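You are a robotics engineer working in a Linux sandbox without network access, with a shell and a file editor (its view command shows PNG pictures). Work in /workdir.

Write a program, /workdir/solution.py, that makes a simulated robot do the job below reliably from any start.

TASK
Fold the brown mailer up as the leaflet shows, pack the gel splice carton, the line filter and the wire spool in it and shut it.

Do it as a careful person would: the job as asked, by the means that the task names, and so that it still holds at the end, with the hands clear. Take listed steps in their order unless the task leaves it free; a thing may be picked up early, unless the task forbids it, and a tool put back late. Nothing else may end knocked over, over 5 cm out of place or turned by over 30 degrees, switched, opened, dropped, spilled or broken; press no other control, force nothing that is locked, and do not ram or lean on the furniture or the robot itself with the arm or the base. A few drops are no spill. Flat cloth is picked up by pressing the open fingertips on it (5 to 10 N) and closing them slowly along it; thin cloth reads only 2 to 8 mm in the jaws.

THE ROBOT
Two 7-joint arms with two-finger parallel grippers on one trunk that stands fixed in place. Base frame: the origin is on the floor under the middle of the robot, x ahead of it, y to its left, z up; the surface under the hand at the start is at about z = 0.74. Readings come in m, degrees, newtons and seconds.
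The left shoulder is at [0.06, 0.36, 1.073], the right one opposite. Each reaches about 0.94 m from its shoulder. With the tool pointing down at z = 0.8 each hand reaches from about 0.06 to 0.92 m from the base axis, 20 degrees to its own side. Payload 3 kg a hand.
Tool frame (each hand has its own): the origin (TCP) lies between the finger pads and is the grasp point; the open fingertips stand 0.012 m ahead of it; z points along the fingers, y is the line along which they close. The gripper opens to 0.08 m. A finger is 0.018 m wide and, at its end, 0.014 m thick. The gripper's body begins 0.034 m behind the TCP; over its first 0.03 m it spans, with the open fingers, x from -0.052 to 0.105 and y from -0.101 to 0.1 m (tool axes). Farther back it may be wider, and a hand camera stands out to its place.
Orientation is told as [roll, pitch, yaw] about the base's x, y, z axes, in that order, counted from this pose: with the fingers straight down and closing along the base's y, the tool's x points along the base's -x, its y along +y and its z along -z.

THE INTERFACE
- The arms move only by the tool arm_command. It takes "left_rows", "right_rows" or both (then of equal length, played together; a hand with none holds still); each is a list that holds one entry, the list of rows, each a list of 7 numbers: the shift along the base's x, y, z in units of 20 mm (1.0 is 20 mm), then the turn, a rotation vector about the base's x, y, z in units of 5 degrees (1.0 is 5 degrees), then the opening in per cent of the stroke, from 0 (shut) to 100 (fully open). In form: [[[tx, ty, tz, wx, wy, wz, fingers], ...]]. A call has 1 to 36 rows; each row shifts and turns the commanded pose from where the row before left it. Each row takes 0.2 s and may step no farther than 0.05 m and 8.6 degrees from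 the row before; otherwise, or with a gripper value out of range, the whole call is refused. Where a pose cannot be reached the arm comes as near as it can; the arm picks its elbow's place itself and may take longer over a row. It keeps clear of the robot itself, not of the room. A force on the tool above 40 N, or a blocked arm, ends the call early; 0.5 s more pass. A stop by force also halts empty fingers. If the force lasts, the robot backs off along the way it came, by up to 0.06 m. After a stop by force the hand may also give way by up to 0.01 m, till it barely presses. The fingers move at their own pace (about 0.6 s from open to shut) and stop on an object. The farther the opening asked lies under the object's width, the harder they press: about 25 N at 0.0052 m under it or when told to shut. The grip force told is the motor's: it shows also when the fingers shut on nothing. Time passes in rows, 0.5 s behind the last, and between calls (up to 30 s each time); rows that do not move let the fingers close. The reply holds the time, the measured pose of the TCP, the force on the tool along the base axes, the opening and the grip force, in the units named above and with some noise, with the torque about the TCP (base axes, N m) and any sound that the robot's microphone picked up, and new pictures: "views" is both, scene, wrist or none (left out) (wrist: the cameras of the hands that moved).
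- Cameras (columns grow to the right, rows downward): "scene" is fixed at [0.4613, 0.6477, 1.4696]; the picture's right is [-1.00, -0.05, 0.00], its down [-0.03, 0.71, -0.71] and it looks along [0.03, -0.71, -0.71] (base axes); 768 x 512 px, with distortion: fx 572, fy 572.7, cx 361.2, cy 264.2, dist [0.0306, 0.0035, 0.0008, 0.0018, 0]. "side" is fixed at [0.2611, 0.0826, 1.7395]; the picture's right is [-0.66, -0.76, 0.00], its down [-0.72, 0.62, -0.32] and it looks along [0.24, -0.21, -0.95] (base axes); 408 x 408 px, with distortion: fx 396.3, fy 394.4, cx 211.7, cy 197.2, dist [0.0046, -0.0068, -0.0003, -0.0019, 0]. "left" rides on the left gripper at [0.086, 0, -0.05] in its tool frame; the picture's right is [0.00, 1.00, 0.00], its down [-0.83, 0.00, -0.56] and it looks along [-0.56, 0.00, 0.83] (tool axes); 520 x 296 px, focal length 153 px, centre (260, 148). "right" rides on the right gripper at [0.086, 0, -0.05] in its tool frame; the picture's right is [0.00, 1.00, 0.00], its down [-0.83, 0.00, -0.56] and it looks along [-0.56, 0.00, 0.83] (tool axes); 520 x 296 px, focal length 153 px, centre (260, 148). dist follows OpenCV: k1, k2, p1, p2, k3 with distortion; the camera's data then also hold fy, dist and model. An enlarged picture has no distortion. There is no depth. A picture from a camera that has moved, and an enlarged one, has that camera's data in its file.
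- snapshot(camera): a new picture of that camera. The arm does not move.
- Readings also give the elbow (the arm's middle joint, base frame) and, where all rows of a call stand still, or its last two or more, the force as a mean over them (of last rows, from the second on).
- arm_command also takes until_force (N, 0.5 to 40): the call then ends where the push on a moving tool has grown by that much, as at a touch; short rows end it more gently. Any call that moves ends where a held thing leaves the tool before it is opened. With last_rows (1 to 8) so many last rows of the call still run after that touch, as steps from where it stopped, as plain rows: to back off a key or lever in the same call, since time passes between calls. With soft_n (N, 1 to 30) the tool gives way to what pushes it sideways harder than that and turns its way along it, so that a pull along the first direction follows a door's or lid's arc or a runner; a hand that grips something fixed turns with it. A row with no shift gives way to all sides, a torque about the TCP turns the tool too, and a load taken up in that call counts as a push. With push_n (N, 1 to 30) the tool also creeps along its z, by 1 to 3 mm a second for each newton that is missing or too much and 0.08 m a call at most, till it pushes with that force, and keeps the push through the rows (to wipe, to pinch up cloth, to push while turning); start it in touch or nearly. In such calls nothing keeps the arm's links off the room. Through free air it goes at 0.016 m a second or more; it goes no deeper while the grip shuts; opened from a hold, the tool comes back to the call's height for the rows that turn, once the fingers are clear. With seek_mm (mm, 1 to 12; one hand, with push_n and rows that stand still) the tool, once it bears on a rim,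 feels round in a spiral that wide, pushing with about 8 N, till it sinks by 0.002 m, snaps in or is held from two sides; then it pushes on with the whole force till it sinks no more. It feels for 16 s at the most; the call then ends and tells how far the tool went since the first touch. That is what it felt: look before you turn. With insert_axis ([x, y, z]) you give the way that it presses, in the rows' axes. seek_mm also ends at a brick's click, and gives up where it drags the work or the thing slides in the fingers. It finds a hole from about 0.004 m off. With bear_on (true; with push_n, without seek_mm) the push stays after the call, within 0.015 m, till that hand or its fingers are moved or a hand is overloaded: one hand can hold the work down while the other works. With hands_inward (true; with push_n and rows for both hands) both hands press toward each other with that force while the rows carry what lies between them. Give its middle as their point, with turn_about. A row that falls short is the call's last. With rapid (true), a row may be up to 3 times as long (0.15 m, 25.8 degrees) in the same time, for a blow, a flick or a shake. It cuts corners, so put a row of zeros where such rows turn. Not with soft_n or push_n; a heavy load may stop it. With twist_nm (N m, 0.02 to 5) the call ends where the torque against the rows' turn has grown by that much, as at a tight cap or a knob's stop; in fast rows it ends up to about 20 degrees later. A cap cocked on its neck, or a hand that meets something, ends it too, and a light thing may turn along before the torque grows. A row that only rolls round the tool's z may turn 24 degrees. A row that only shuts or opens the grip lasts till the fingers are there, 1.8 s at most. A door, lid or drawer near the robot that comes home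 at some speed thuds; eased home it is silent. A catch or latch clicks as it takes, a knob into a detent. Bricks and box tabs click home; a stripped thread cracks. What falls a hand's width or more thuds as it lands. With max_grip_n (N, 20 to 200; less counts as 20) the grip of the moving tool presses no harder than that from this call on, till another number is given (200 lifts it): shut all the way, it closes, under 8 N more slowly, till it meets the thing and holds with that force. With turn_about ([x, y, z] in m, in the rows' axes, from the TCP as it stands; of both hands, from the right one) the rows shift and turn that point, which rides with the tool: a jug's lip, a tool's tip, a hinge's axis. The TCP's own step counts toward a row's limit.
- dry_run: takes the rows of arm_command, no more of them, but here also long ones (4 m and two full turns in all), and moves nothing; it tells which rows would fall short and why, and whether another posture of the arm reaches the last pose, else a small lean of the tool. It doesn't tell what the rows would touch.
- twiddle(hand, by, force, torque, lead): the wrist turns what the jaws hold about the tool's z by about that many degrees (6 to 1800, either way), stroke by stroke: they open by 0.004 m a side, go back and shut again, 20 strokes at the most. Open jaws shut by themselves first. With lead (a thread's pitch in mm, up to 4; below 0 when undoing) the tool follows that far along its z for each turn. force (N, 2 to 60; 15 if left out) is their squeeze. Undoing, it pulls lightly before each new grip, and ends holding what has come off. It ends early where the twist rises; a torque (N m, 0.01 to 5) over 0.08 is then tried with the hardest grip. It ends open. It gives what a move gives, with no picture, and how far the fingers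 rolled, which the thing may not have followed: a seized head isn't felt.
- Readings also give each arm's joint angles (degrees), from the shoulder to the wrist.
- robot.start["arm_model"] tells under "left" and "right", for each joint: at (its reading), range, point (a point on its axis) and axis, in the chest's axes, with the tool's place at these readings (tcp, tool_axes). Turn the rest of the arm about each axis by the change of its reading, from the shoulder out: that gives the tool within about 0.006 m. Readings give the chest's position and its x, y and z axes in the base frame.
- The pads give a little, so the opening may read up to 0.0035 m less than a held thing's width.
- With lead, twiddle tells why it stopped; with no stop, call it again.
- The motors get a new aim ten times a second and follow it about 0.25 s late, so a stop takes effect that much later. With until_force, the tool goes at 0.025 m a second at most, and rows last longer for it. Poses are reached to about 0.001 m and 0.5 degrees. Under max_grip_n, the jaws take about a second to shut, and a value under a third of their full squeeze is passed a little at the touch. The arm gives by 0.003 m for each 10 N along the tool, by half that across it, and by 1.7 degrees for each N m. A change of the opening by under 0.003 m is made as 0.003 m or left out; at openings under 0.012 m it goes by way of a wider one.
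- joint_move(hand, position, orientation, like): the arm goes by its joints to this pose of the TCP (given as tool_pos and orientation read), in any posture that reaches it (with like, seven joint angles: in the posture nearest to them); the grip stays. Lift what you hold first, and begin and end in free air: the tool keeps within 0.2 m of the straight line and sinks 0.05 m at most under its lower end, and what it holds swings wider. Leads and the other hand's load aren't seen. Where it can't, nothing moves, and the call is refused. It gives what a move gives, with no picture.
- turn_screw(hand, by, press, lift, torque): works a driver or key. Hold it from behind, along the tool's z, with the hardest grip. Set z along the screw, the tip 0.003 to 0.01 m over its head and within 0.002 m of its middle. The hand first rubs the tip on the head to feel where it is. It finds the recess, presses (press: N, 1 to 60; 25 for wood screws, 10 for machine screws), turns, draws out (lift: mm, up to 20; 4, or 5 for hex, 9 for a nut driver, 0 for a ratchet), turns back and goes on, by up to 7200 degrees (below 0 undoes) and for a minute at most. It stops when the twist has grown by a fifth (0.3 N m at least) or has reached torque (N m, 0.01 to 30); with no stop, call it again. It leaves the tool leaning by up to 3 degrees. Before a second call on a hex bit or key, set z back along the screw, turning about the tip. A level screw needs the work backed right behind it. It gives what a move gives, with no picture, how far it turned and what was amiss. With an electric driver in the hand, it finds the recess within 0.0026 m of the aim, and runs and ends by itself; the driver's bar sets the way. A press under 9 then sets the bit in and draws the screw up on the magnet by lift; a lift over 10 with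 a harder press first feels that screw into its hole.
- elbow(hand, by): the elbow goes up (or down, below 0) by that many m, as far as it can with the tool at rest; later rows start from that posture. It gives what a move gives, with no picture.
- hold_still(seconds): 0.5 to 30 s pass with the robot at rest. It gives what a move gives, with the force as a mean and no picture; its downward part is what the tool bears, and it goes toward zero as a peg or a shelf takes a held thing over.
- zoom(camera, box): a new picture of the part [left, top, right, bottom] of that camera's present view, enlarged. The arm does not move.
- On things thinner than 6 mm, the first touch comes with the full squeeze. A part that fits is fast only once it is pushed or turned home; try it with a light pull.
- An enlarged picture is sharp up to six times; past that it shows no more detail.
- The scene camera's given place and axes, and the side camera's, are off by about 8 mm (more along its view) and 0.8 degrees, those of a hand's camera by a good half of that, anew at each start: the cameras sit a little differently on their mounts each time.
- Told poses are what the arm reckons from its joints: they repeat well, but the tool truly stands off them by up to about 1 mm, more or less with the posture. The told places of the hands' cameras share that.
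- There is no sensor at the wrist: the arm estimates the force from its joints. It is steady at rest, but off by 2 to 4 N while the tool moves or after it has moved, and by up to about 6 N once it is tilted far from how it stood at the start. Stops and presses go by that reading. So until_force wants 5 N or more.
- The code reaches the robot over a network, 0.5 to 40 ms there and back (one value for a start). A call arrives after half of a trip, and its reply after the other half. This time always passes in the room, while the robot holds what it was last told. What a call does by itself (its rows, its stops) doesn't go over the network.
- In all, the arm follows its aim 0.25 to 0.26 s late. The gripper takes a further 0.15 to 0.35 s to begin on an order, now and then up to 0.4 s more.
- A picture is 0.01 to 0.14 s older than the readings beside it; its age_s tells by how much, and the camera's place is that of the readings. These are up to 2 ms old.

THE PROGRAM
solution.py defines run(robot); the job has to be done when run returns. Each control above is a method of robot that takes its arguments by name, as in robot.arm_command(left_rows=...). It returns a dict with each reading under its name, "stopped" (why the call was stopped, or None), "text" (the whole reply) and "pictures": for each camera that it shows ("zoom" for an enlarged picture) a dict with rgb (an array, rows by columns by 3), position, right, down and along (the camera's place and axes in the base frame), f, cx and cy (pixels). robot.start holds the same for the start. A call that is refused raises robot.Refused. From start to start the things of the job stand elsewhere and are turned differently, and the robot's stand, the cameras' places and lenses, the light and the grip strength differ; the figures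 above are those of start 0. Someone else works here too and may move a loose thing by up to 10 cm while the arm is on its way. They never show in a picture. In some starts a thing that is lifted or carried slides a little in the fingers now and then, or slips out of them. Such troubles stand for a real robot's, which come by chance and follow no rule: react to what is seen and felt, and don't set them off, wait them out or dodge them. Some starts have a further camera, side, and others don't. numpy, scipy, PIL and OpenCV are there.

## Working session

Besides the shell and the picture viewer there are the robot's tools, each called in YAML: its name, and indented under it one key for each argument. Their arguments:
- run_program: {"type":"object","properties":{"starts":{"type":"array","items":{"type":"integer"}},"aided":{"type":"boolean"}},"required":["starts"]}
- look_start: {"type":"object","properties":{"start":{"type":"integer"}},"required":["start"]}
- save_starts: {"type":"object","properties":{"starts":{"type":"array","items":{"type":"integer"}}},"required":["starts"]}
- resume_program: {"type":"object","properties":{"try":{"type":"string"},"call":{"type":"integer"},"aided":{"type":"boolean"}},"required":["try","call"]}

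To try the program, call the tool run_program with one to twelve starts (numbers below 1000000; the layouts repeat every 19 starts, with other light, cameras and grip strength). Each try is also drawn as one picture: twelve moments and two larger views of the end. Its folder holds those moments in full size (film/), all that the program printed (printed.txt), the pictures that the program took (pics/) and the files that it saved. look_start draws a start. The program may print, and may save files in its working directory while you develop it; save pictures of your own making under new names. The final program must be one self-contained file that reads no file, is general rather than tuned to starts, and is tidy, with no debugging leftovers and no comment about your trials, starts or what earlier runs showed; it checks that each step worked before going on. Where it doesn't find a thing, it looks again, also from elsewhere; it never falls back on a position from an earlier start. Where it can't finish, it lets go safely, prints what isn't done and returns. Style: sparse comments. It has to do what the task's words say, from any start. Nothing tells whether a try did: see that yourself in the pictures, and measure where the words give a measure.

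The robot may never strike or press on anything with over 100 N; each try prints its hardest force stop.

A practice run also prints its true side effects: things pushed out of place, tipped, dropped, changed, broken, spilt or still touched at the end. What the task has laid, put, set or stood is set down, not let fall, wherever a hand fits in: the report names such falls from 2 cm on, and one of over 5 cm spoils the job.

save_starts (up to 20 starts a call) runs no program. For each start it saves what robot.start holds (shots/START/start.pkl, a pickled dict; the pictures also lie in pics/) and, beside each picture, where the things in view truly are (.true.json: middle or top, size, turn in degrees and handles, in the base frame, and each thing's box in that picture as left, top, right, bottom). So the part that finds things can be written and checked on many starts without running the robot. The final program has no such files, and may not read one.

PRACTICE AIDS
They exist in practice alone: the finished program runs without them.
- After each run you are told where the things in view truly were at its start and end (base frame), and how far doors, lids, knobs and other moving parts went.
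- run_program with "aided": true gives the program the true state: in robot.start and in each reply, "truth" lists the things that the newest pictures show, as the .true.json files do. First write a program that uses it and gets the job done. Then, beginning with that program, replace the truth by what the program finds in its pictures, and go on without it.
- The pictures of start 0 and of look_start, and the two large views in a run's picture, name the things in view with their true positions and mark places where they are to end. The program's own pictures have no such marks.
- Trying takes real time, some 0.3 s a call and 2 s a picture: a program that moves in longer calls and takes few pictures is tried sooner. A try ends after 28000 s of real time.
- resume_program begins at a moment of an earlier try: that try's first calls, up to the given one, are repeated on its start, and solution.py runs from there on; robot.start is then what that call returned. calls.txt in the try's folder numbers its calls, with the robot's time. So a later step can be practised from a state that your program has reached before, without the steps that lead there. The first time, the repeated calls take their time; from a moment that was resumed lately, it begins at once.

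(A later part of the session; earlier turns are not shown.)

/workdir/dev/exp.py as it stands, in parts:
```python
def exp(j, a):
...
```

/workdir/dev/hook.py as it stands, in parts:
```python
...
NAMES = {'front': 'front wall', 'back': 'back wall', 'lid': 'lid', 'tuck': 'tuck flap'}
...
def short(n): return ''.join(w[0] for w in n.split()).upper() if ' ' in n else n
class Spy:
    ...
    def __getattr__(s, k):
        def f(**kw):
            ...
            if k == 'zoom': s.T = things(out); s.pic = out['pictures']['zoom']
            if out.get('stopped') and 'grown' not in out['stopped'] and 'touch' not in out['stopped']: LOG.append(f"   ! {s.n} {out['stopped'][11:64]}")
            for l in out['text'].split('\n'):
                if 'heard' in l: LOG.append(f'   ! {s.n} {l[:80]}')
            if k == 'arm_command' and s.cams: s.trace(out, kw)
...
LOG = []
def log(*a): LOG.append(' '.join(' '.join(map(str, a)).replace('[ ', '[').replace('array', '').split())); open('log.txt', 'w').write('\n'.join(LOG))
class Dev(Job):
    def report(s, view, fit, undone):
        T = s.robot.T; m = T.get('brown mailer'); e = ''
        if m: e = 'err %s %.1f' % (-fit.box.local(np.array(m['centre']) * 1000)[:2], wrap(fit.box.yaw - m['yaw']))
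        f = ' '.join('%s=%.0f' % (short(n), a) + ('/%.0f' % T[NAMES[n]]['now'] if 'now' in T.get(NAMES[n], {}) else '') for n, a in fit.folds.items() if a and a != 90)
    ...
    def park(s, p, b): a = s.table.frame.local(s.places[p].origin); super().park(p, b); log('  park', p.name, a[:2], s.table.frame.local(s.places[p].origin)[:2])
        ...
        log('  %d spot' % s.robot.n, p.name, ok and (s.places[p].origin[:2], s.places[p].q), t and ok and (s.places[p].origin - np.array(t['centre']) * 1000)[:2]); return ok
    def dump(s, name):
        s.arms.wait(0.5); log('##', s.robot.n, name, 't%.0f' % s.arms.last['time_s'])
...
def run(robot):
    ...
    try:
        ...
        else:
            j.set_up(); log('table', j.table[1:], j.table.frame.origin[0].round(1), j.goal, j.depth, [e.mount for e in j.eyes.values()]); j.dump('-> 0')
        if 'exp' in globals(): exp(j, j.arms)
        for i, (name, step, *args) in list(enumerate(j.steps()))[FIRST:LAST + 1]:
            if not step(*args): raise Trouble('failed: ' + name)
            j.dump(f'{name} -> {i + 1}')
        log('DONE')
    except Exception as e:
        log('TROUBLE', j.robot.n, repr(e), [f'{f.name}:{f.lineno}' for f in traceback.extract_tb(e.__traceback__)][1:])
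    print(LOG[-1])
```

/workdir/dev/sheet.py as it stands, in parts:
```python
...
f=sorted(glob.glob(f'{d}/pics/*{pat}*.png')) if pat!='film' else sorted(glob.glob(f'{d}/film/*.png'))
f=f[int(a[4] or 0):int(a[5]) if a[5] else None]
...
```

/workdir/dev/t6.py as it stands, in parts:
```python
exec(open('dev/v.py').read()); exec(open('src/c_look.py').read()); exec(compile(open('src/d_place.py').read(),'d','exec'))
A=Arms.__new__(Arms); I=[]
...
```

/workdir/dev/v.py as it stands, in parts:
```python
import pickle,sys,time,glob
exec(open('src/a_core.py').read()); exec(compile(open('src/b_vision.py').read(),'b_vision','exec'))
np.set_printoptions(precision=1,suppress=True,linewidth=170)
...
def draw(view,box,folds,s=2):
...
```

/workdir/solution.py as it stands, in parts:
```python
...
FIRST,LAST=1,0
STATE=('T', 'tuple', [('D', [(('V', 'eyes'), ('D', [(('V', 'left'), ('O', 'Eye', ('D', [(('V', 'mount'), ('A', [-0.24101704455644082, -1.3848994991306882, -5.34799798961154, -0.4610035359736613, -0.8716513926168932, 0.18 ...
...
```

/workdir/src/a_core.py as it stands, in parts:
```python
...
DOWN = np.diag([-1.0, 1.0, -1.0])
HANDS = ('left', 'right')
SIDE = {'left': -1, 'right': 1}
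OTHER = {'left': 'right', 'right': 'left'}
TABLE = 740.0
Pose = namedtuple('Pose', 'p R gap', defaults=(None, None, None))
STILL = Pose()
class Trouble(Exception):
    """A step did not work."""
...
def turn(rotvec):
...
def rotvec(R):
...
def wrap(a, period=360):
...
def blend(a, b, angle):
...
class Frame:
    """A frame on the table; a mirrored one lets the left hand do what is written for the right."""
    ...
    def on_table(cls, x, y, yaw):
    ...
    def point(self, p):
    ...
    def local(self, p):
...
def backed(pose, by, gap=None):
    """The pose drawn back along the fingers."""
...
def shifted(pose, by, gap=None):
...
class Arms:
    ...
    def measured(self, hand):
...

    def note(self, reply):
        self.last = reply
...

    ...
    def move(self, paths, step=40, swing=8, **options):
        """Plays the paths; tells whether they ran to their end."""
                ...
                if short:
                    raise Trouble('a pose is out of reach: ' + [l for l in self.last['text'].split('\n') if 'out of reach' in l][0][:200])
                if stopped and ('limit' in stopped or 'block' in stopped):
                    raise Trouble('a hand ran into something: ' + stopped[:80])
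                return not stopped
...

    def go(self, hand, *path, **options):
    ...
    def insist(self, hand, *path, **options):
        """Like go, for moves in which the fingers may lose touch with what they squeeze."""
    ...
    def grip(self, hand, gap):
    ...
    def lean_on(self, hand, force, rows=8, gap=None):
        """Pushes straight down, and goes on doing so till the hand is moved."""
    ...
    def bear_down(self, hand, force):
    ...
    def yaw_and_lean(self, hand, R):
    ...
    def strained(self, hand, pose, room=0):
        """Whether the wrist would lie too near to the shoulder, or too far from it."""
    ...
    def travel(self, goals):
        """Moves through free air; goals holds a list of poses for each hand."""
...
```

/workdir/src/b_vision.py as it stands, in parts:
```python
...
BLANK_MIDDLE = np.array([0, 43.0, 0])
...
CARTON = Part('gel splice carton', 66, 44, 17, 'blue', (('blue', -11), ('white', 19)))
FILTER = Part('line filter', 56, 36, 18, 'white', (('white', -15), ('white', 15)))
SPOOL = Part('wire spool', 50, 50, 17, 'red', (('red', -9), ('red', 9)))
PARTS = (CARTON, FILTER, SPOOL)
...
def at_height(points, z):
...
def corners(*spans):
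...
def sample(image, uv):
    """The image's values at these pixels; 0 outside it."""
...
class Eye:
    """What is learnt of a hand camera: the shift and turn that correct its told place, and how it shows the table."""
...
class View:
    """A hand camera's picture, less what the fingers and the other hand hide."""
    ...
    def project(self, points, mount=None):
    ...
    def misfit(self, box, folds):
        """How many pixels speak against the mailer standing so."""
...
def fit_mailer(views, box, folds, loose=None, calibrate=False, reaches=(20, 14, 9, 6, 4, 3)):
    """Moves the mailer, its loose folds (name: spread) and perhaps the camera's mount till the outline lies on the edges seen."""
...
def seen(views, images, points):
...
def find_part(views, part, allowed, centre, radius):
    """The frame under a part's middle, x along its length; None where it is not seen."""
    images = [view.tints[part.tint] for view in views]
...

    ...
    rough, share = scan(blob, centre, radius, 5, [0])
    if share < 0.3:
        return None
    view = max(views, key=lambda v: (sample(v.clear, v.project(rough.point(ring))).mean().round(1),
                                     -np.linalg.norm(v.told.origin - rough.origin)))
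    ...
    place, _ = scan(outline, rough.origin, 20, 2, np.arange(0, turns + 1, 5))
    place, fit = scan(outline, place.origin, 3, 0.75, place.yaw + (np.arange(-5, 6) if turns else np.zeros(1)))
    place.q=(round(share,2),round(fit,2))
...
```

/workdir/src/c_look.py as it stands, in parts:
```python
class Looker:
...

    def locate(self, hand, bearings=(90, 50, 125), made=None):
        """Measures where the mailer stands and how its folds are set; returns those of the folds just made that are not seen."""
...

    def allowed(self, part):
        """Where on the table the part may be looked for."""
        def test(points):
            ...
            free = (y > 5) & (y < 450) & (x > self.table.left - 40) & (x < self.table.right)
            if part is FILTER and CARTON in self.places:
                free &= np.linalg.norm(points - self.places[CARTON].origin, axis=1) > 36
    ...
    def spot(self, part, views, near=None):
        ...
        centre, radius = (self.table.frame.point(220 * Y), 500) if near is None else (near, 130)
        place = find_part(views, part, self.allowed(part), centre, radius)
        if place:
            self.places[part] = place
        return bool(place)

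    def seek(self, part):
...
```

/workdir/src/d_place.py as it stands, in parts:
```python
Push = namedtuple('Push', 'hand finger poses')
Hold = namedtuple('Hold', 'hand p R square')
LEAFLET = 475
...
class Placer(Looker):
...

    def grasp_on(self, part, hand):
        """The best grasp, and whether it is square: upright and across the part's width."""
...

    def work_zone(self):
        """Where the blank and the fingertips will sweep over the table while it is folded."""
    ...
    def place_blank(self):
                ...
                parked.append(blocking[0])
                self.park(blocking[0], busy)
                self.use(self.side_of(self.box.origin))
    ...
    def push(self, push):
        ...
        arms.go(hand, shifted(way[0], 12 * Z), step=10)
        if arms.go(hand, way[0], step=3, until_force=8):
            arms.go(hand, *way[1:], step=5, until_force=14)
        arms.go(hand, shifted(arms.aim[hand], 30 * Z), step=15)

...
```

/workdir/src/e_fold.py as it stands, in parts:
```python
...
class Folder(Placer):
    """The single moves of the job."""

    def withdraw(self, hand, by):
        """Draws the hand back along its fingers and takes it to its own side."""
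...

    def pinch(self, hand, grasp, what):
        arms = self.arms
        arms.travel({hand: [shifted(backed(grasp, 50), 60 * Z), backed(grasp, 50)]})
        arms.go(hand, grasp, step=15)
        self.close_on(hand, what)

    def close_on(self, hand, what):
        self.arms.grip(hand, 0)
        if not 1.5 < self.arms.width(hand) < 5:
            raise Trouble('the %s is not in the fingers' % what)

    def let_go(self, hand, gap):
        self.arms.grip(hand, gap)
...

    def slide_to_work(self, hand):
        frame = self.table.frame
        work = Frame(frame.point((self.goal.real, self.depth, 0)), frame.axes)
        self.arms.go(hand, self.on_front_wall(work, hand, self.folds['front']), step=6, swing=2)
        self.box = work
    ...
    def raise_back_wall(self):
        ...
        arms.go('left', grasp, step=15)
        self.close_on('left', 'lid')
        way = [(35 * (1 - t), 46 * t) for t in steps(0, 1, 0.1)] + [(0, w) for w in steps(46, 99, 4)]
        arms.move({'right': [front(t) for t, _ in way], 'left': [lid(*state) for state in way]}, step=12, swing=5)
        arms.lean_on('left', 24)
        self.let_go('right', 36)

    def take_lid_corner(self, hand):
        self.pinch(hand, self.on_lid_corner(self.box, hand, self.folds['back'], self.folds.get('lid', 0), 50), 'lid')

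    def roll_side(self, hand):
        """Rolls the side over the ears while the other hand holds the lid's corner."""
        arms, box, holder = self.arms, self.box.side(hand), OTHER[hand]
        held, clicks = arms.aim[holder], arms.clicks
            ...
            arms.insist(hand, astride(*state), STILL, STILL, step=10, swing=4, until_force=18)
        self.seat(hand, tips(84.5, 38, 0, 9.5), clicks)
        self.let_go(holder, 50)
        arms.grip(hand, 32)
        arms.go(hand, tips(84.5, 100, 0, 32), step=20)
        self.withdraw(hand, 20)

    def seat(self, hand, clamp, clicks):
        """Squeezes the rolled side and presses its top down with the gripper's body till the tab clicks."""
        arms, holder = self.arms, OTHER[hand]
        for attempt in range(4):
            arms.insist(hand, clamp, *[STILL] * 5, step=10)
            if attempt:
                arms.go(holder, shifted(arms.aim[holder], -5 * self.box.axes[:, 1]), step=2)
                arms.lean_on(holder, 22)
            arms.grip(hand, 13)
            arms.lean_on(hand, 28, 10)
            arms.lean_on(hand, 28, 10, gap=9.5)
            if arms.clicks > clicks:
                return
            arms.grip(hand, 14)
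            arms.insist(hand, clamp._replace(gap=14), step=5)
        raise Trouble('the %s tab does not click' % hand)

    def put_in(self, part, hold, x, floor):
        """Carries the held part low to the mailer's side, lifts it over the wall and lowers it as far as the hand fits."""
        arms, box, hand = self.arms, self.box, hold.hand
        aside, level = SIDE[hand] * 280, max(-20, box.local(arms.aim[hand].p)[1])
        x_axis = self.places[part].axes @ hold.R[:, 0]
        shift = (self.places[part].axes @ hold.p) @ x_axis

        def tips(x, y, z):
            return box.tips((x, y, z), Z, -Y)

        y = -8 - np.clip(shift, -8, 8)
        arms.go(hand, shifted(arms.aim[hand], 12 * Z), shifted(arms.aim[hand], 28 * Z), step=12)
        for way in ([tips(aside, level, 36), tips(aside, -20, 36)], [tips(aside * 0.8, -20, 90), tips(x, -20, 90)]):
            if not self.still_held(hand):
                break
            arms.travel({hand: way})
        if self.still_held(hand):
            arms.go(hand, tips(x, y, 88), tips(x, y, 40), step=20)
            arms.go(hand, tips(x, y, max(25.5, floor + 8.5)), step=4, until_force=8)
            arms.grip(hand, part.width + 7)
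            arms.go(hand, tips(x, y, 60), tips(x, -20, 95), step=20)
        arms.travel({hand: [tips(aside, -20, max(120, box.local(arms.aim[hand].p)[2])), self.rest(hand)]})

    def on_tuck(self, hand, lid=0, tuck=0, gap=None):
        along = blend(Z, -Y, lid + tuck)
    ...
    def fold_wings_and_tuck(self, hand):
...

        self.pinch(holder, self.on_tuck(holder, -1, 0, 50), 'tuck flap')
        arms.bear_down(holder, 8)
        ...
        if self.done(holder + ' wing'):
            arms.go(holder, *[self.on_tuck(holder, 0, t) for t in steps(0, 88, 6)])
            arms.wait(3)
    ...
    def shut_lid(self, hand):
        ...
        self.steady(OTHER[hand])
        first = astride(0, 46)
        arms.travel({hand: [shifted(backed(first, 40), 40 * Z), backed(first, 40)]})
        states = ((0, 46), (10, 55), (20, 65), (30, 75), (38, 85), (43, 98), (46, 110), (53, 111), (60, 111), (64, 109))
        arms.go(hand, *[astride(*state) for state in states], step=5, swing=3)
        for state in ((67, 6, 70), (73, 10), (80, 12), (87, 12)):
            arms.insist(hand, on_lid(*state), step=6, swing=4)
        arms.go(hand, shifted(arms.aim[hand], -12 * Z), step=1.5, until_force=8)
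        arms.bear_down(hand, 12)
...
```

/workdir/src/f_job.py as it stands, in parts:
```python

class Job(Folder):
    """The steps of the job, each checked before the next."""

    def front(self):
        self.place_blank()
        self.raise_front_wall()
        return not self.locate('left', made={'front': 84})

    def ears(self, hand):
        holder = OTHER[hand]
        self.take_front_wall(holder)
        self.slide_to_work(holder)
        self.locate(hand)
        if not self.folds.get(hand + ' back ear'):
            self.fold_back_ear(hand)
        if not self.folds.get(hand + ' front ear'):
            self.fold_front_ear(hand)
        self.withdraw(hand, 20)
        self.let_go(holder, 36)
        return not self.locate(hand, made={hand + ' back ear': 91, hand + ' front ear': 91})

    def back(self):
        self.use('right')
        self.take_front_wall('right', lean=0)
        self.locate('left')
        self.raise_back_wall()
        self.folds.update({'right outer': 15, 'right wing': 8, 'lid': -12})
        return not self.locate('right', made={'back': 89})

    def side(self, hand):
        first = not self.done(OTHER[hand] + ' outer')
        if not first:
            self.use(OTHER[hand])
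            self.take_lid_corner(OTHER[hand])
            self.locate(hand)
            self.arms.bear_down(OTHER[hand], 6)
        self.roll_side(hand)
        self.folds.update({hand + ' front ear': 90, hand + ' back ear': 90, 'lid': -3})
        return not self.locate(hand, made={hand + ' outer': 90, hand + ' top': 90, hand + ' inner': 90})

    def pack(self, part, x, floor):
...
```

```bash
cd /workdir && python3 - <<'EOF'
import re
def sub(path, old, new):
    s = open(path).read()
    assert s.count(old) == 1, (path, s.count(old), old[:60])
    open(path, 'w').write(s.replace(old, new))
def between(path, a, b, new):
    s = open(path).read()
    i = s.index(a); j = s.index(b, i) if b else len(s)
    open(path, 'w').write(s[:i] + new + s[j:])

A, B, C, D, E, F = ['src/%s.py' % n for n in ('a_core', 'b_vision', 'c_look', 'd_place', 'e_fold', 'f_job')]
sub(A, """raise Trouble('a pose is out of reach: ' + [l for l in self.last['text'].split('\\n') if 'out of reach' in l][0][:200])""", "raise Trouble('a pose is out of reach')")
sub(A, "raise Trouble('a hand ran into something: ' + stopped[:80])", "raise Trouble('a hand ran into something')")
sub(A, """    def note(self, reply):""", """    def holds(self, hand):
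        return self.width(hand) > self.aim[hand].gap + 1.5

    def note(self, reply):""")

sub(B, '''"""The frame under a part's middle, x along its length; None where it is not seen."""''', '''"""The frame under a part's middle, x along its length, and how well the part fits there."""''')
sub(B, """    if share < 0.3:
        return None
""", """    if share < 0.3:
        return rough, 0
""")
between(B, "    place, fit = scan(outline, place.origin, 3", None, "    return scan(outline, place.origin, 3, 0.75, place.yaw + (np.arange(-5, 6) if turns else np.zeros(1)))\n")

between(C, "    def locate(", "    def allowed(", '''    def read(self, view, made):
        """The mailer as the view shows it; the folds just made may have sprung back."""
        def fit_from(box, folds):
            loose = {name: 6 for name, angle in folds.items() if angle not in (0, 90) or (angle and name == 'lid')}
            return fit_mailer([view], box, folds, loose)

        folds = {**self.folds, **made}
        fit = fit_from(self.box, folds)
        if fit.agree < 0.8:
            rough = search_mailer([view], self.box, folds, 140, 45 if folds else 180)
            fit = max(fit, fit_from(rough, folds), key=lambda f: f.agree)
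        for name in made:
            trials = [{**fit.folds, name: angle} for angle in np.linspace(self.folds.get(name, 0), made[name], 6)[:-1]]
            best = min(trials, key=lambda trial: view.misfit(fit.box, trial))
            if view.misfit(fit.box, best) < 0.8 * view.misfit(fit.box, fit.folds) - 60:
                fit = fit_from(fit.box, best)
        return fit

    def locate(self, hand, bearings=(90, 50, 125), made=None):
        """Measures where the mailer stands and how its folds are set; returns the view."""
        at = self.box.point(40 * Z if self.done('back') else BLANK_MIDDLE)
        for bearing in bearings:
            view = self.look(hand, at, bearing)
            fit = self.read(view, made or {})
            if fit.agree >= 0.65:
                self.box, self.folds = fit.box, {name: angle for name, angle in fit.folds.items() if angle}
                return view
        raise Trouble('the mailer does not look as it should')

    def expect(self, hand, made):
        self.locate(hand, made=made)
        for name, angle in made.items():
            if self.folds.get(name, 0) < angle - 12:
                raise Trouble('the %s fold does not hold' % name)

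    def sees_inside(self, part, hand):
        """The filter shows only as a gap in the brown of its side of the floor."""
        floor = at_height(corners(np.arange(-72, -12 if part is FILTER else 72, 2), np.arange(-44, 45, 2)), 20)
        for bearings in ((90, 50), (70, 50), (110, 125)):
            view = self.locate(hand, bearings)
            mask = view.card < 0.5 if part is FILTER else view.tints[part.tint]
            if 4 * sample(mask, view.project(self.box.point(floor))).sum() > 500:
                return True
        return False

''')
sub(C, """            if part is FILTER and CARTON in self.places:""", """            if self.done('back'):
                free &= (np.abs(self.box.local(points)[:, :2]) > (100, 62)).any(1)
            if part is FILTER and CARTON in self.places:""")
sub(C, """        place = find_part(views, part, self.allowed(part), centre, radius)
        if place:
            self.places[part] = place
        return bool(place)
""", """        place, fit = find_part(views, part, self.allowed(part), centre, radius)
        if fit > 0.6:
            self.places[part] = place
        return fit > 0.6
""")

between(D, "    def grasp_on(", "    def work_zone(", '''    def grasp_on(self, part, place, hand):
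        """The best grasp, and whether it is square: upright, across the part's width and not beyond its middle."""
        obstacles, choices = self.obstacles(part), []
        for angle in range(0, 360, 30 if part is SPOOL else 90):
            yaw = wrap(place.yaw + angle)
            across = part is SPOOL or angle % 180 == 0
            gap = min(80, (part.width if across else part.length) + 16)
            for shift in (-6, 0, -13, 7, 14) if across and part is not SPOOL else (0,):
                for lean in (0, -12, 12, -24, 24, -36) if abs(yaw - 25 * SIDE[hand]) <= 115 else ():
                    frame = Frame.on_table(*place.origin[:2], yaw)
                    pose = frame.tips((shift, 0, 8.5), blend(Z, -X, lean), -X, gap)
                    flaws = 3 * (not across) + abs(lean) / 6 + abs(shift + 6) / 14 + abs(yaw) / 200
                    score = min(clearance(pose, obstacles), 5) * 3 - flaws - 100 * self.arms.strained(hand, shifted(pose, 15 * Z))
                    choices.append((score, pose, across and not lean and shift <= 0))
        score, pose, square = max(choices, key=lambda c: c[0])
        return Grasp(pose, square, score > -25)

    def take(self, part):
        """Looks at the part from close by, grips it and makes sure that it is held."""
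        arms = self.arms
        for _ in range(6):
            place = self.places[part]
            hand = self.side_of(place.origin)
            hover = self.grasp_on(part, place, hand).pose
            self.use(hand)
            self.over(hand, shifted(hover, 115 * Z))
            if not self.spot(part, [self.view(hand)], place.origin):
                self.seek(part)
                continue
            place = self.places[part]
            grasp, square, possible = self.grasp_on(part, place, hand)
            if not possible or np.linalg.norm(grasp.p - hover.p) > 25 or np.linalg.norm(rotvec(grasp.R @ hover.R.T)) > 40:
                continue
            arms.travel({hand: [shifted(grasp, 60 * Z), shifted(grasp, 28 * Z)]})
            if arms.go(hand, grasp, step=4, until_force=10):
                width = part.width if grasp.gap < part.width + 17 else part.length
                arms.grip(hand, width - 6)
                if abs(arms.width(hand) - width + 1.3) < 2.8:
                    return Hold(hand, place.local(grasp.p), place.axes.T @ grasp.R, square)
                arms.grip(hand, grasp.gap)
            arms.go(hand, shifted(arms.aim[hand], 25 * Z), step=15)
        raise Trouble('the %s cannot be gripped' % part.name)

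    def holding(self, hold, place, lift=0):
        """The hand's pose with the held part at that place."""
        return Pose(place.point(hold.p + lift * Z), place.axes @ hold.R)

    def bare_place(self, part, hold, busy):
        """A place clear of the busy points where the held part can be set down and taken squarely."""
        arms, frame, hand = self.arms, self.table.frame, hold.hand
        spots = flat(corners(np.arange(self.table.left + 20, self.table.right - 42, 10), np.arange(50, LEAFLET - 45, 10)))
        room = abs(spots[:, None] - busy).min(1)
        for other, place in self.places.items():
            if other is not part:
                room = np.minimum(room, abs(spots - flat(frame.local(place.origin))) - 25)
        score = room.clip(None, 100) - 0.04 * abs(spots - flat(frame.local(self.places[part].origin)))
        obstacles = self.obstacles(part)
        yaw = min(frame.yaw + np.arange(90, 450, 30 if part is SPOOL else 180),
                  key=lambda yaw: abs(arms.yaw_and_lean(hand, turn(yaw * Z) @ hold.R)[0] - 10 * SIDE[hand]))
        for spot in spots[np.argsort(-score)]:
            place = Frame.on_table(*frame.point(spatial(spot))[:2], yaw)
            down = self.holding(hold, place)._replace(gap=arms.aim[hand].gap + 20)
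            if not any(arms.strained(hand, pose, 40) for pose in (down, down._replace(R=DOWN))) and clearance(down, obstacles) > 8:
                return place
        raise Trouble('there is no room for the %s' % part.name)

    def set_aside(self, part, hold, busy):
        arms, hand = self.arms, hold.hand
        place = self.bare_place(part, hold, busy)
        arms.go(hand, shifted(arms.aim[hand], 30 * Z), step=15)
        if arms.holds(hand):
            arms.travel({hand: [self.holding(hold, place, 30)]})
        if arms.holds(hand):
            arms.go(hand, self.holding(hold, place, 14), step=15)
            arms.go(hand, self.holding(hold, place, 0.5), step=3, until_force=8)
            self.places[part] = place
        arms.grip(hand, arms.aim[hand].gap + 20)
        arms.go(hand, shifted(arms.aim[hand], 40 * Z), step=20)
        self.over(hand, shifted(arms.aim[hand], 75 * Z))
        if not self.spot(part, [self.view(hand)], self.places[part].origin):
            self.seek(part)

''')
sub(D, "Hold = namedtuple(", "Grasp = namedtuple('Grasp', 'pose square possible')\nHold = namedtuple(")
sub(D, "self.park(blocking[0], busy)", "self.set_aside(blocking[0], self.take(blocking[0]), busy)")
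sub(D, """        if arms.go(hand, way[0], step=3, until_force=8):
            arms.go(hand, *way[1:], step=5, until_force=14)
""", """        clear = arms.go(hand, shifted(way[0], 5 * Z), step=3, until_force=8) and arms.go(hand, way[0], step=1, until_force=8)
        if clear or arms.measured(hand).p[2] < way[0].p[2] + 1:
            arms.go(hand, *[shifted(pose, Z * (not clear)) for pose in way], step=5, until_force=14)
""")

sub(E, """        self.close_on('left', 'lid')
        way = [(35 * (1 - t), 46 * t) for t in steps(0, 1, 0.1)] + [(0, w) for w in steps(46, 99, 4)]
        arms.move({'right': [front(t) for t, _ in way], 'left': [lid(*state) for state in way]}, step=12, swing=5)
        arms.lean_on('left', 24)
""", """        way = [(35 * (1 - t), 46 * t) for t in steps(0, 1, 0.1)] + [(0, w) for w in steps(46, 99, 4)]
        arms.grip('left', 0)
        if arms.holds('left'):
            arms.move({'right': [front(t) for t, _ in way], 'left': [lid(*state) for state in way]}, step=12, swing=5)
        if not arms.holds('left'):
            self.let_go('left', 80)
            arms.go('right', front(0), step=4, swing=3)
            raise Trouble('the lid is not in the fingers')
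        self.keeper = 'left'
        arms.lean_on('left', 24)
""")
between(E, "    def pinch(", "    def let_go(", '''    def pinch(self, hand, grasp, what):
        arms = self.arms
        arms.travel({hand: [shifted(backed(grasp, 50), 60 * Z), backed(grasp, 50)]})
        arms.go(hand, grasp, step=15)
        arms.grip(hand, 0)
        if not 1.5 < arms.width(hand) < 5:
            raise Trouble('the %s is not in the fingers' % what)

''')
sub(E, '''    """The single moves of the job."""
''', '''    """The single moves of the job."""
    keeper = None  # the hand that keeps the lid upright till a side is locked
''')
sub(E, """        self.seat(hand, tips(84.5, 38, 0, 9.5), clicks)
        self.let_go(holder, 50)
""", """        self.seat(hand, tips(84.5, 38, 0, 9.5), clicks)
        self.keeper = None
        self.let_go(holder, 50)
""")
between(E, "    def seat(", "    def on_tuck(", '''    def seat(self, hand, clamp, clicks):
        """Squeezing the rolled side brings its tab over the slot; the gripper's body presses it home."""
        arms, holder = self.arms, OTHER[hand]
        for attempt in range(4):
            arms.insist(hand, clamp, *[STILL] * 5, step=10)
            if attempt:
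                arms.go(holder, shifted(arms.aim[holder], -4 * self.box.axes[:, 1]), step=2)
                arms.lean_on(holder, 22)
            arms.grip(hand, 14)
            arms.go(hand, shifted(clamp, -8 * Z, 14), step=2, until_force=12)
            arms.grip(hand, 0)
            arms.lean_on(hand, 28, gap=0)
            arms.lean_on(hand, 28, gap=14)
            if arms.clicks > clicks:
                return
            arms.insist(hand, clamp._replace(gap=14), step=5)
        raise Trouble('the %s tab does not click' % hand)

    def put_in(self, part, hold, x, floor):
        """Carries the held part low to the mailer's side, lifts it over the wall and lowers it as far as the hand fits."""
        arms, box, hand = self.arms, self.box, hold.hand
        aside, level = SIDE[hand] * 280, max(-20, box.local(arms.aim[hand].p)[1])
        y = min(-6, -hold.p @ hold.R[:, 0])

        def tips(x, y, z):
            return box.tips((x, y, z), Z, -Y)

        arms.go(hand, shifted(arms.aim[hand], 12 * Z), shifted(arms.aim[hand], 28 * Z), step=12)
        for way in ([tips(aside, level, 36), tips(aside, -20, 36)], [tips(aside * 0.8, -20, 90), tips(x, -20, 90)]):
            if arms.holds(hand):
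                arms.travel({hand: way})
        if arms.holds(hand):
            arms.go(hand, tips(x, y, 90), step=10)
            if not arms.go(hand, tips(x, y, 52), step=5, until_force=10):
                arms.go(hand, tips(x, -20, 90), step=10)
                arms.travel({hand: [tips(aside * 0.8, -20, 90), tips(aside, -20, 36)]})
                raise Trouble('the %s does not go in' % part.name)
            arms.go(hand, tips(x, y, max(25.5, floor + 8.5)), step=4, until_force=8)
            arms.grip(hand, part.width + 7)
            arms.go(hand, tips(x, y, 60), tips(x, -20, 95), step=20)
        self.over(hand, self.rest(hand))

''')
sub(E, "self.on_tuck(holder, -1, 0, 50), 'tuck flap')", "self.on_tuck(holder, -1, tuck, 50), 'tuck flap')")
sub(E, """        arms, holder = self.arms, OTHER[hand]

        def pad(""", """        arms, holder, tuck = self.arms, OTHER[hand], self.folds.get('tuck', 0)

        def pad(""")
sub(E, "for t in steps(0, 88, 6)])", "for t in steps(tuck, 88, 6)])")
sub(E, """        first = astride(0, 46)
        arms.travel({hand: [shifted(backed(first, 40), 40 * Z), backed(first, 40)]})
        states = ((0, 46), (10, 55), (20, 65), (30, 75), (38, 85), (43, 98), (46, 110), (53, 111), (60, 111), (64, 109))
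        arms.go(hand, *[astride(*state) for state in states], step=5, swing=3)
        for state in ((67, 6, 70), (73, 10), (80, 12), (87, 12)):
            arms.insist(hand, on_lid(*state), step=6, swing=4)
""", """        stands = self.folds.get('lid', 0)
        states = ((0, 46), (10, 55), (20, 65), (30, 75), (38, 85), (43, 98), (46, 110), (53, 111), (60, 111), (64, 109))
        tucking = [astride(max(lid, stands), tuck) for lid, tuck in states if stands < 64]
        pressing = [on_lid(*state) for state in ((67, 6, 70), (73, 10), (80, 12), (87, 12))]
        first = backed((tucking + pressing)[0], 40)
        arms.travel({hand: [shifted(first, 40 * Z), first]})
        if tucking:
            arms.go(hand, *tucking, step=5, swing=3)
        for pose in pressing:
            arms.insist(hand, pose, step=6, swing=4)
""")

open(F, 'w').write('''

class Job(Folder):
    """The steps of the job, each checked before the next."""

    def front(self):
        self.place_blank()
        self.raise_front_wall()
        self.expect('left', {'front': 84})

    def ears(self, hand):
        holder = OTHER[hand]
        self.take_front_wall(holder)
        self.slide_to_work(holder)
        self.locate(hand)
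        if self.folds.get(hand + ' back ear', 0) < 80:
            self.fold_back_ear(hand)
        if self.folds.get(hand + ' front ear', 0) < 80:
            self.fold_front_ear(hand)
        self.withdraw(hand, 20)
        self.let_go(holder, 36)
        self.expect(hand, {hand + ' back ear': 91, hand + ' front ear': 91})

    def back(self):
        if not self.keeper:
            self.use('right')
            self.take_front_wall('right', lean=0)
            self.slide_to_work('right', lean=0)
            self.locate('left')
            self.raise_back_wall()
            self.folds.update({'back': 89, 'lid': -12, 'right outer': 15, 'right wing': 8})
        self.locate('right')

    def side(self, hand):
        if not self.done(hand + ' inner'):
            if not self.keeper:
                self.use(OTHER[hand])
                self.take_lid_corner(OTHER[hand])
                self.locate(hand)
                self.arms.bear_down(OTHER[hand], 6)
            self.roll_side(hand)
            self.folds.update({hand + ' ' + name: 90 for name in ('front ear', 'back ear', 'outer', 'top', 'inner')}, lid=-3)
        self.locate(hand)

    def pack(self, part, x, floor):
        hold = self.take(part)
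        if not hold.square:
            self.set_aside(part, hold, flat(self.table.frame.local(self.box.point(corners((-170, 0, 170), (-60, 60), [0])))))
            hold = self.take(part)
        self.put_in(part, hold, x, floor)
        if not self.sees_inside(part, hold.hand):
            self.seek(part)
            raise Trouble('the %s is not in the mailer' % part.name)
        del self.places[part]

    def wing(self, hand):
        self.use(OTHER[hand])
        self.locate(OTHER[hand])
        made = {hand + ' wing': 96, **({'tuck': 47} if self.done(OTHER[hand] + ' wing') else {})}
        self.fold_wings_and_tuck(hand)
        self.expect(hand, made)

    def shut(self):
        self.use('right')
        self.shut_lid('left')
        self.expect('left', {'lid': 91, 'tuck': 60})

    def steps(self):
        return [('find the mailer and the parts', self.set_up), ('raise the front wall', self.front),
                ('fold in the right ears', self.ears, 'right'), ('fold in the left ears', self.ears, 'left'),
                ('raise the back wall', self.back),
                ('lock the right side', self.side, 'right'), ('lock the left side', self.side, 'left'),
                ('pack the gel splice carton', self.pack, CARTON, 22, 3), ('pack the line filter', self.pack, FILTER, -26, 3),
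                ('pack the wire spool', self.pack, SPOOL, 22, 20),
                ('fold in the right wing', self.wing, 'right'), ('fold in the left wing', self.wing, 'left'),
                ('shut the lid', self.shut)]

    def release(self, hand):
        """Sets down what the hand holds and takes the hand to its rest."""
        arms = self.arms
        if arms.holds(hand):
            if arms.width(hand) > 30:
                arms.go(hand, shifted(arms.aim[hand], (TABLE + 21 - arms.aim[hand].p[2]) * Z), step=4, until_force=8)
            arms.grip(hand, arms.width(hand) + 14)
        if arms.aim[hand].p[2] < TABLE + 230:
            self.withdraw(hand, 60)

    def recover(self):
        free = [hand for hand in HANDS if hand != self.keeper]
        for hand in free:
            self.release(hand)
        if self.places:
            self.locate(free[-1])

    def attempt(self, name, step, *args):
        """Does the step, if need be after letting go and looking afresh; tells whether it worked."""
        for again in (False, True, True, True):
            try:
                if again:
                    self.recover()
                step(*args)
                return True
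            except (Trouble, self.robot.Refused) as trouble:
                print('%s: %s' % (name, trouble))
        return False

    def clear_off(self):
        for hand in sorted(HANDS, key=lambda hand: hand == self.keeper):
            try:
                self.release(hand)
            except (Trouble, self.robot.Refused) as trouble:
                print('clear the %s hand: %s' % (hand, trouble))


def run(robot):
    job = Job(robot)
    todo = job.steps()
    while todo and job.attempt(*todo[0]):
        todo.pop(0)
    job.clear_off()
    print('Not done: ' + ', '.join(step[0] for step in todo) if todo else 'The mailer is folded, packed and shut.')
''')
sub(E, """    def slide_to_work(self, hand):""", """    def slide_to_work(self, hand, lean=30):""")
sub(E, "self.on_front_wall(work, hand, self.folds['front']), step=6", "self.on_front_wall(work, hand, self.folds['front'], lean), step=6")
EOF
cat dev/names.py dev/v.py dev/sheet.py
```

```text
import ast,builtins,symtable,re
s=open('/workdir/solution.py').read(); top=symtable.symtable(s,'s','exec'); G={x.get_name() for x in top.get_symbols() if x.is_assigned() or x.is_imported() or x.is_namespace()}|set(dir(builtins))
def w(t):
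    for x in t.get_symbols():
        if x.is_global() and x.is_referenced() and x.get_name() not in G: print('undefined',x.get_name(),t.get_name())
    for c in t.get_children(): w(c)
w(top)
D=set(re.findall(r'def (\w+)',s))|set(re.findall(r'self\.(\w+)(?:, self\.\w+)* *=',s))|set(re.findall(r', self\.(\w+)(?:, self\.\w+)* =',s))|set(re.findall(r'^    (\w+)(?:, (?:\w+))* =',s,re.M))|{'SPREAD'}
print(*{a for a in re.findall(r'(?:self|arms)\.(\w+)',s) if a not in D})
import pickle,sys,time,glob
exec(open('src/a_core.py').read()); exec(compile(open('src/b_vision.py').read(),'b_vision','exec'))
np.set_printoptions(precision=1,suppress=True,linewidth=170)
sys.path.insert(0,'dev'); from layouts import layout
def draw(view,box,folds,s=2):
    im=cv2.resize((view.rgb*(0.6+0.4*view.clear[...,None]))[...,::-1].astype('u1'),None,fx=s,fy=s,interpolation=cv2.INTER_CUBIC); m=view.match_outline(box,folds,5)
    sc=np.linalg.norm(m.normals,axis=1)[:,None]**2
    for uv,n,o,f in zip(m.uv,m.normals/sc,m.offset,m.found):
        p=(uv-o*n+.5)*s-.5; cv2.circle(im,tuple(int(round(a*8)) for a in p),8,(0,255,0) if f and abs(o)<1 else (0,255,255) if f and abs(o)<2.5 else (0,0,255),-1,shift=3)
    return cv2.rotate(im,cv2.ROTATE_180)
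import sys,glob,cv2,numpy as np,os
# sheet.py run-number [pattern] [cols] [width] [first] [last]
a=sys.argv[1:]+[None]*6
d=sorted(glob.glob('/workdir/runs/*'))[-1] if a[0] in(None,'-') else glob.glob(f'/workdir/runs/{int(a[0]):03d}_*')[0]
pat=a[1] or 'zoom'; cols=int(a[2] or 3); W=int(a[3] or 480)
f=sorted(glob.glob(f'{d}/pics/*{pat}*.png')) if pat!='film' else sorted(glob.glob(f'{d}/film/*.png'))
f=f[int(a[4] or 0):int(a[5]) if a[5] else None]
I=[]
for x in f:
    im=cv2.imread(x); H=W*2//3; s=min(W/im.shape[1],H/im.shape[0]); im=cv2.resize(im,None,fx=s,fy=s,interpolation=cv2.INTER_AREA)
    c=np.zeros((H,W,3),'u1'); c[:im.shape[0],:im.shape[1]]=im[:H,:W]
    cv2.putText(c,os.path.basename(x)[:-4],(3,14),0,0.5,(0,255,255),1); I.append(c)
while len(I)%cols: I.append(I[0]*0)
cv2.imwrite('/workdir/out/s.png',np.vstack([np.hstack(I[i:i+cols]) for i in range(0,len(I),cols)])); print(d,len(f))
```

```bash
cd /workdir && python3 - <<'EOF'
def sub(path, old, new):
    s = open(path).read()
    assert s.count(old) == 1, (path, s.count(old), old[:60])
    open(path, 'w').write(s.replace(old, new))
def between(path, a, b, new):
    s = open(path).read()
    i = s.index(a); j = s.index(b, i) if b else len(s)
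    open(path, 'w').write(s[:i] + new + s[j:])
sub('src/c_look.py', """            loose = {name: 6 for name, angle in folds.items() if angle not in (0, 90) or (angle and name == 'lid')}
            return fit_mailer([view], box, folds, loose)
""", """            return fit_mailer([view], box, folds, {name: 6 for name, angle in folds.items() if angle % 90})
""")
sub('src/f_job.py', "{'lid': 91, 'tuck': 60}", "{'lid': 91, 'tuck': 90}")
H = 'dev/hook.py'
between(H, "class Dev(Job):", "    def dump(", '''import sys
_print = print
def print(*a):
    e = sys.exc_info()[2]; log('PRINT', *a, [f'{f.name}:{f.lineno}' for f in traceback.extract_tb(e)][1:] if e else ''); _print(*a)
_find_part = find_part
def find_part(*a):
    out = _find_part(*a); find_part.q = round(out[1], 2); return out
class Dev(Job):
    def read(s, view, made):
        fit = super().read(view, made)
        T = s.robot.T; m = T.get('brown mailer'); e = ''
        if m: e = 'err %s %.1f' % (-fit.box.local(np.array(m['centre']) * 1000)[:2], wrap(fit.box.yaw - m['yaw']))
        f = ' '.join('%s=%.0f' % (short(n), a) + ('/%.0f' % T[NAMES[n]]['now'] if 'now' in T.get(NAMES[n], {}) else '') for n, a in fit.folds.items() if a and (a != 90 or n in made) and not ('ear' in n and 86 < a < 97 and n not in made))
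        items = ' '.join('%s%s%.0f' % (p.name[0], fit.box.local(np.array(T[p.name]['centre']) * 1000).round().astype(int), wrap(T[p.name]['yaw'] - fit.box.yaw - 90, 180)) + (' t%.0f' % T[p.name]['tilt'] if T[p.name].get('tilt', 0) > 3 else '') for p in PARTS if p.name in T and s.done('left inner') and abs(fit.box.local(np.array(T[p.name]['centre']) * 1000)).max() < 100)
        log('  %d seen' % s.robot.n, s.table.frame.local(fit.box.origin)[:2], '%.1f a%.2f m%d' % (wrap(fit.box.yaw - s.table.frame.yaw), fit.agree, view.misfit(fit.box, fit.folds)), e, f, items)
        pickle.dump((s.robot.pic, view.mount, view.clear, fit.box.origin, fit.box.axes, fit.folds, T), open('v%03d.pkl' % s.robot.n, 'wb'))
        return fit
    def push(s, p): log('  push', p.hand, np.round(p.finger[0]), np.round(p.poses[-1][0]), round(np.degrees(p.poses[-1][1]))); super().push(p)
    def set_aside(s, p, h, b): a = s.table.frame.local(s.places[p].origin); super().set_aside(p, h, b); log('  park', p.name, a[:2], s.table.frame.local(s.places[p].origin)[:2])
    def spot(s, p, views, near=None):
        ok = super().spot(p, views, near); t = s.robot.T.get(p.name)
        log('  %d spot' % s.robot.n, p.name, ok and s.places[p].origin[:2], find_part.q, t and ok and (s.places[p].origin - np.array(t['centre']) * 1000)[:2]); return ok
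''')
between(H, "        else:\n            j.set_up()", None, '''        if 'exp' in globals(): exp(j, j.arms)
        todo = list(enumerate(j.steps(), -1))
        for i, step in (todo[:1] if not STATE else []) + todo[FIRST + 1:LAST + 2]:
            if not j.attempt(*step): j.clear_off(); raise Trouble('failed: ' + step[0])
            if i < 0: log('table', j.table[1:], j.table.frame.origin[0].round(1), j.goal, j.depth)
            j.dump(f'{step[0]} -> {i + 1}')
        log('DONE')
    except Exception as e:
        log('TROUBLE', j.robot.n, repr(e), [f'{f.name}:{f.lineno}' for f in traceback.extract_tb(e.__traceback__)][1:])
    _print(LOG[-1])
''')
sub(H, "if out.get('stopped') and 'grown' not in out['stopped'] and 'touch' not in out['stopped']: LOG.append(f\"   ! {s.n} {out['stopped'][11:64]}\")", "if out.get('stopped'): LOG.append(f\"   ! {s.n} {out['stopped'][11:74]}\")")
sub(H, "if 'heard' in l: LOG", "if 'heard' in l or 'out of reach' in l: LOG")
EOF
TRACE="{'seat':'H'}" dev/mk 0 11
cat > dev/t8.py <<'EOF'
exec(open('dev/v.py').read()); exec(open('src/c_look.py').read())
ims=[]
for n in (280,298,315,333,336,356,381,411):
    pic,mount,clear,o,ax,folds,T=pickle.load(open(f'runs/055_start7/v{n}.pkl','rb'))
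    e=Eye(); e.mount=mount; v=View(pic,e); v.clear=clear; box=Frame(o,ax); out=[]
    for part in PARTS:
        floor = at_height(corners(np.arange(-72, -12 if part is FILTER else 72, 2), np.arange(-44, 45, 2)), 20)
        mask = v.card < 0.5 if part is FILTER else v.tints[part.tint]
        out.append(int(4 * sample(mask, v.project(box.point(floor))).sum()))
    print(n,out); ims.append(cv2.resize(draw(v,box,folds,1),None,fx=.5,fy=.5,interpolation=cv2.INTER_AREA))
cv2.imwrite('out/s.png',np.vstack([np.hstack(ims[:4]),np.hstack(ims[4:])]))
EOF
python3 dev/t8.py
```

```text
undefined exp run

280 [0, 0, 0]
298 [1490, 0, 0]
315 [1537, 1735, 0]
333 [443, 1861, 1495]
336 [489, 1934, 1736]
356 [273, 1572, 1190]
381 [441, 1097, 1783]
411 [0, 0, 0]
```

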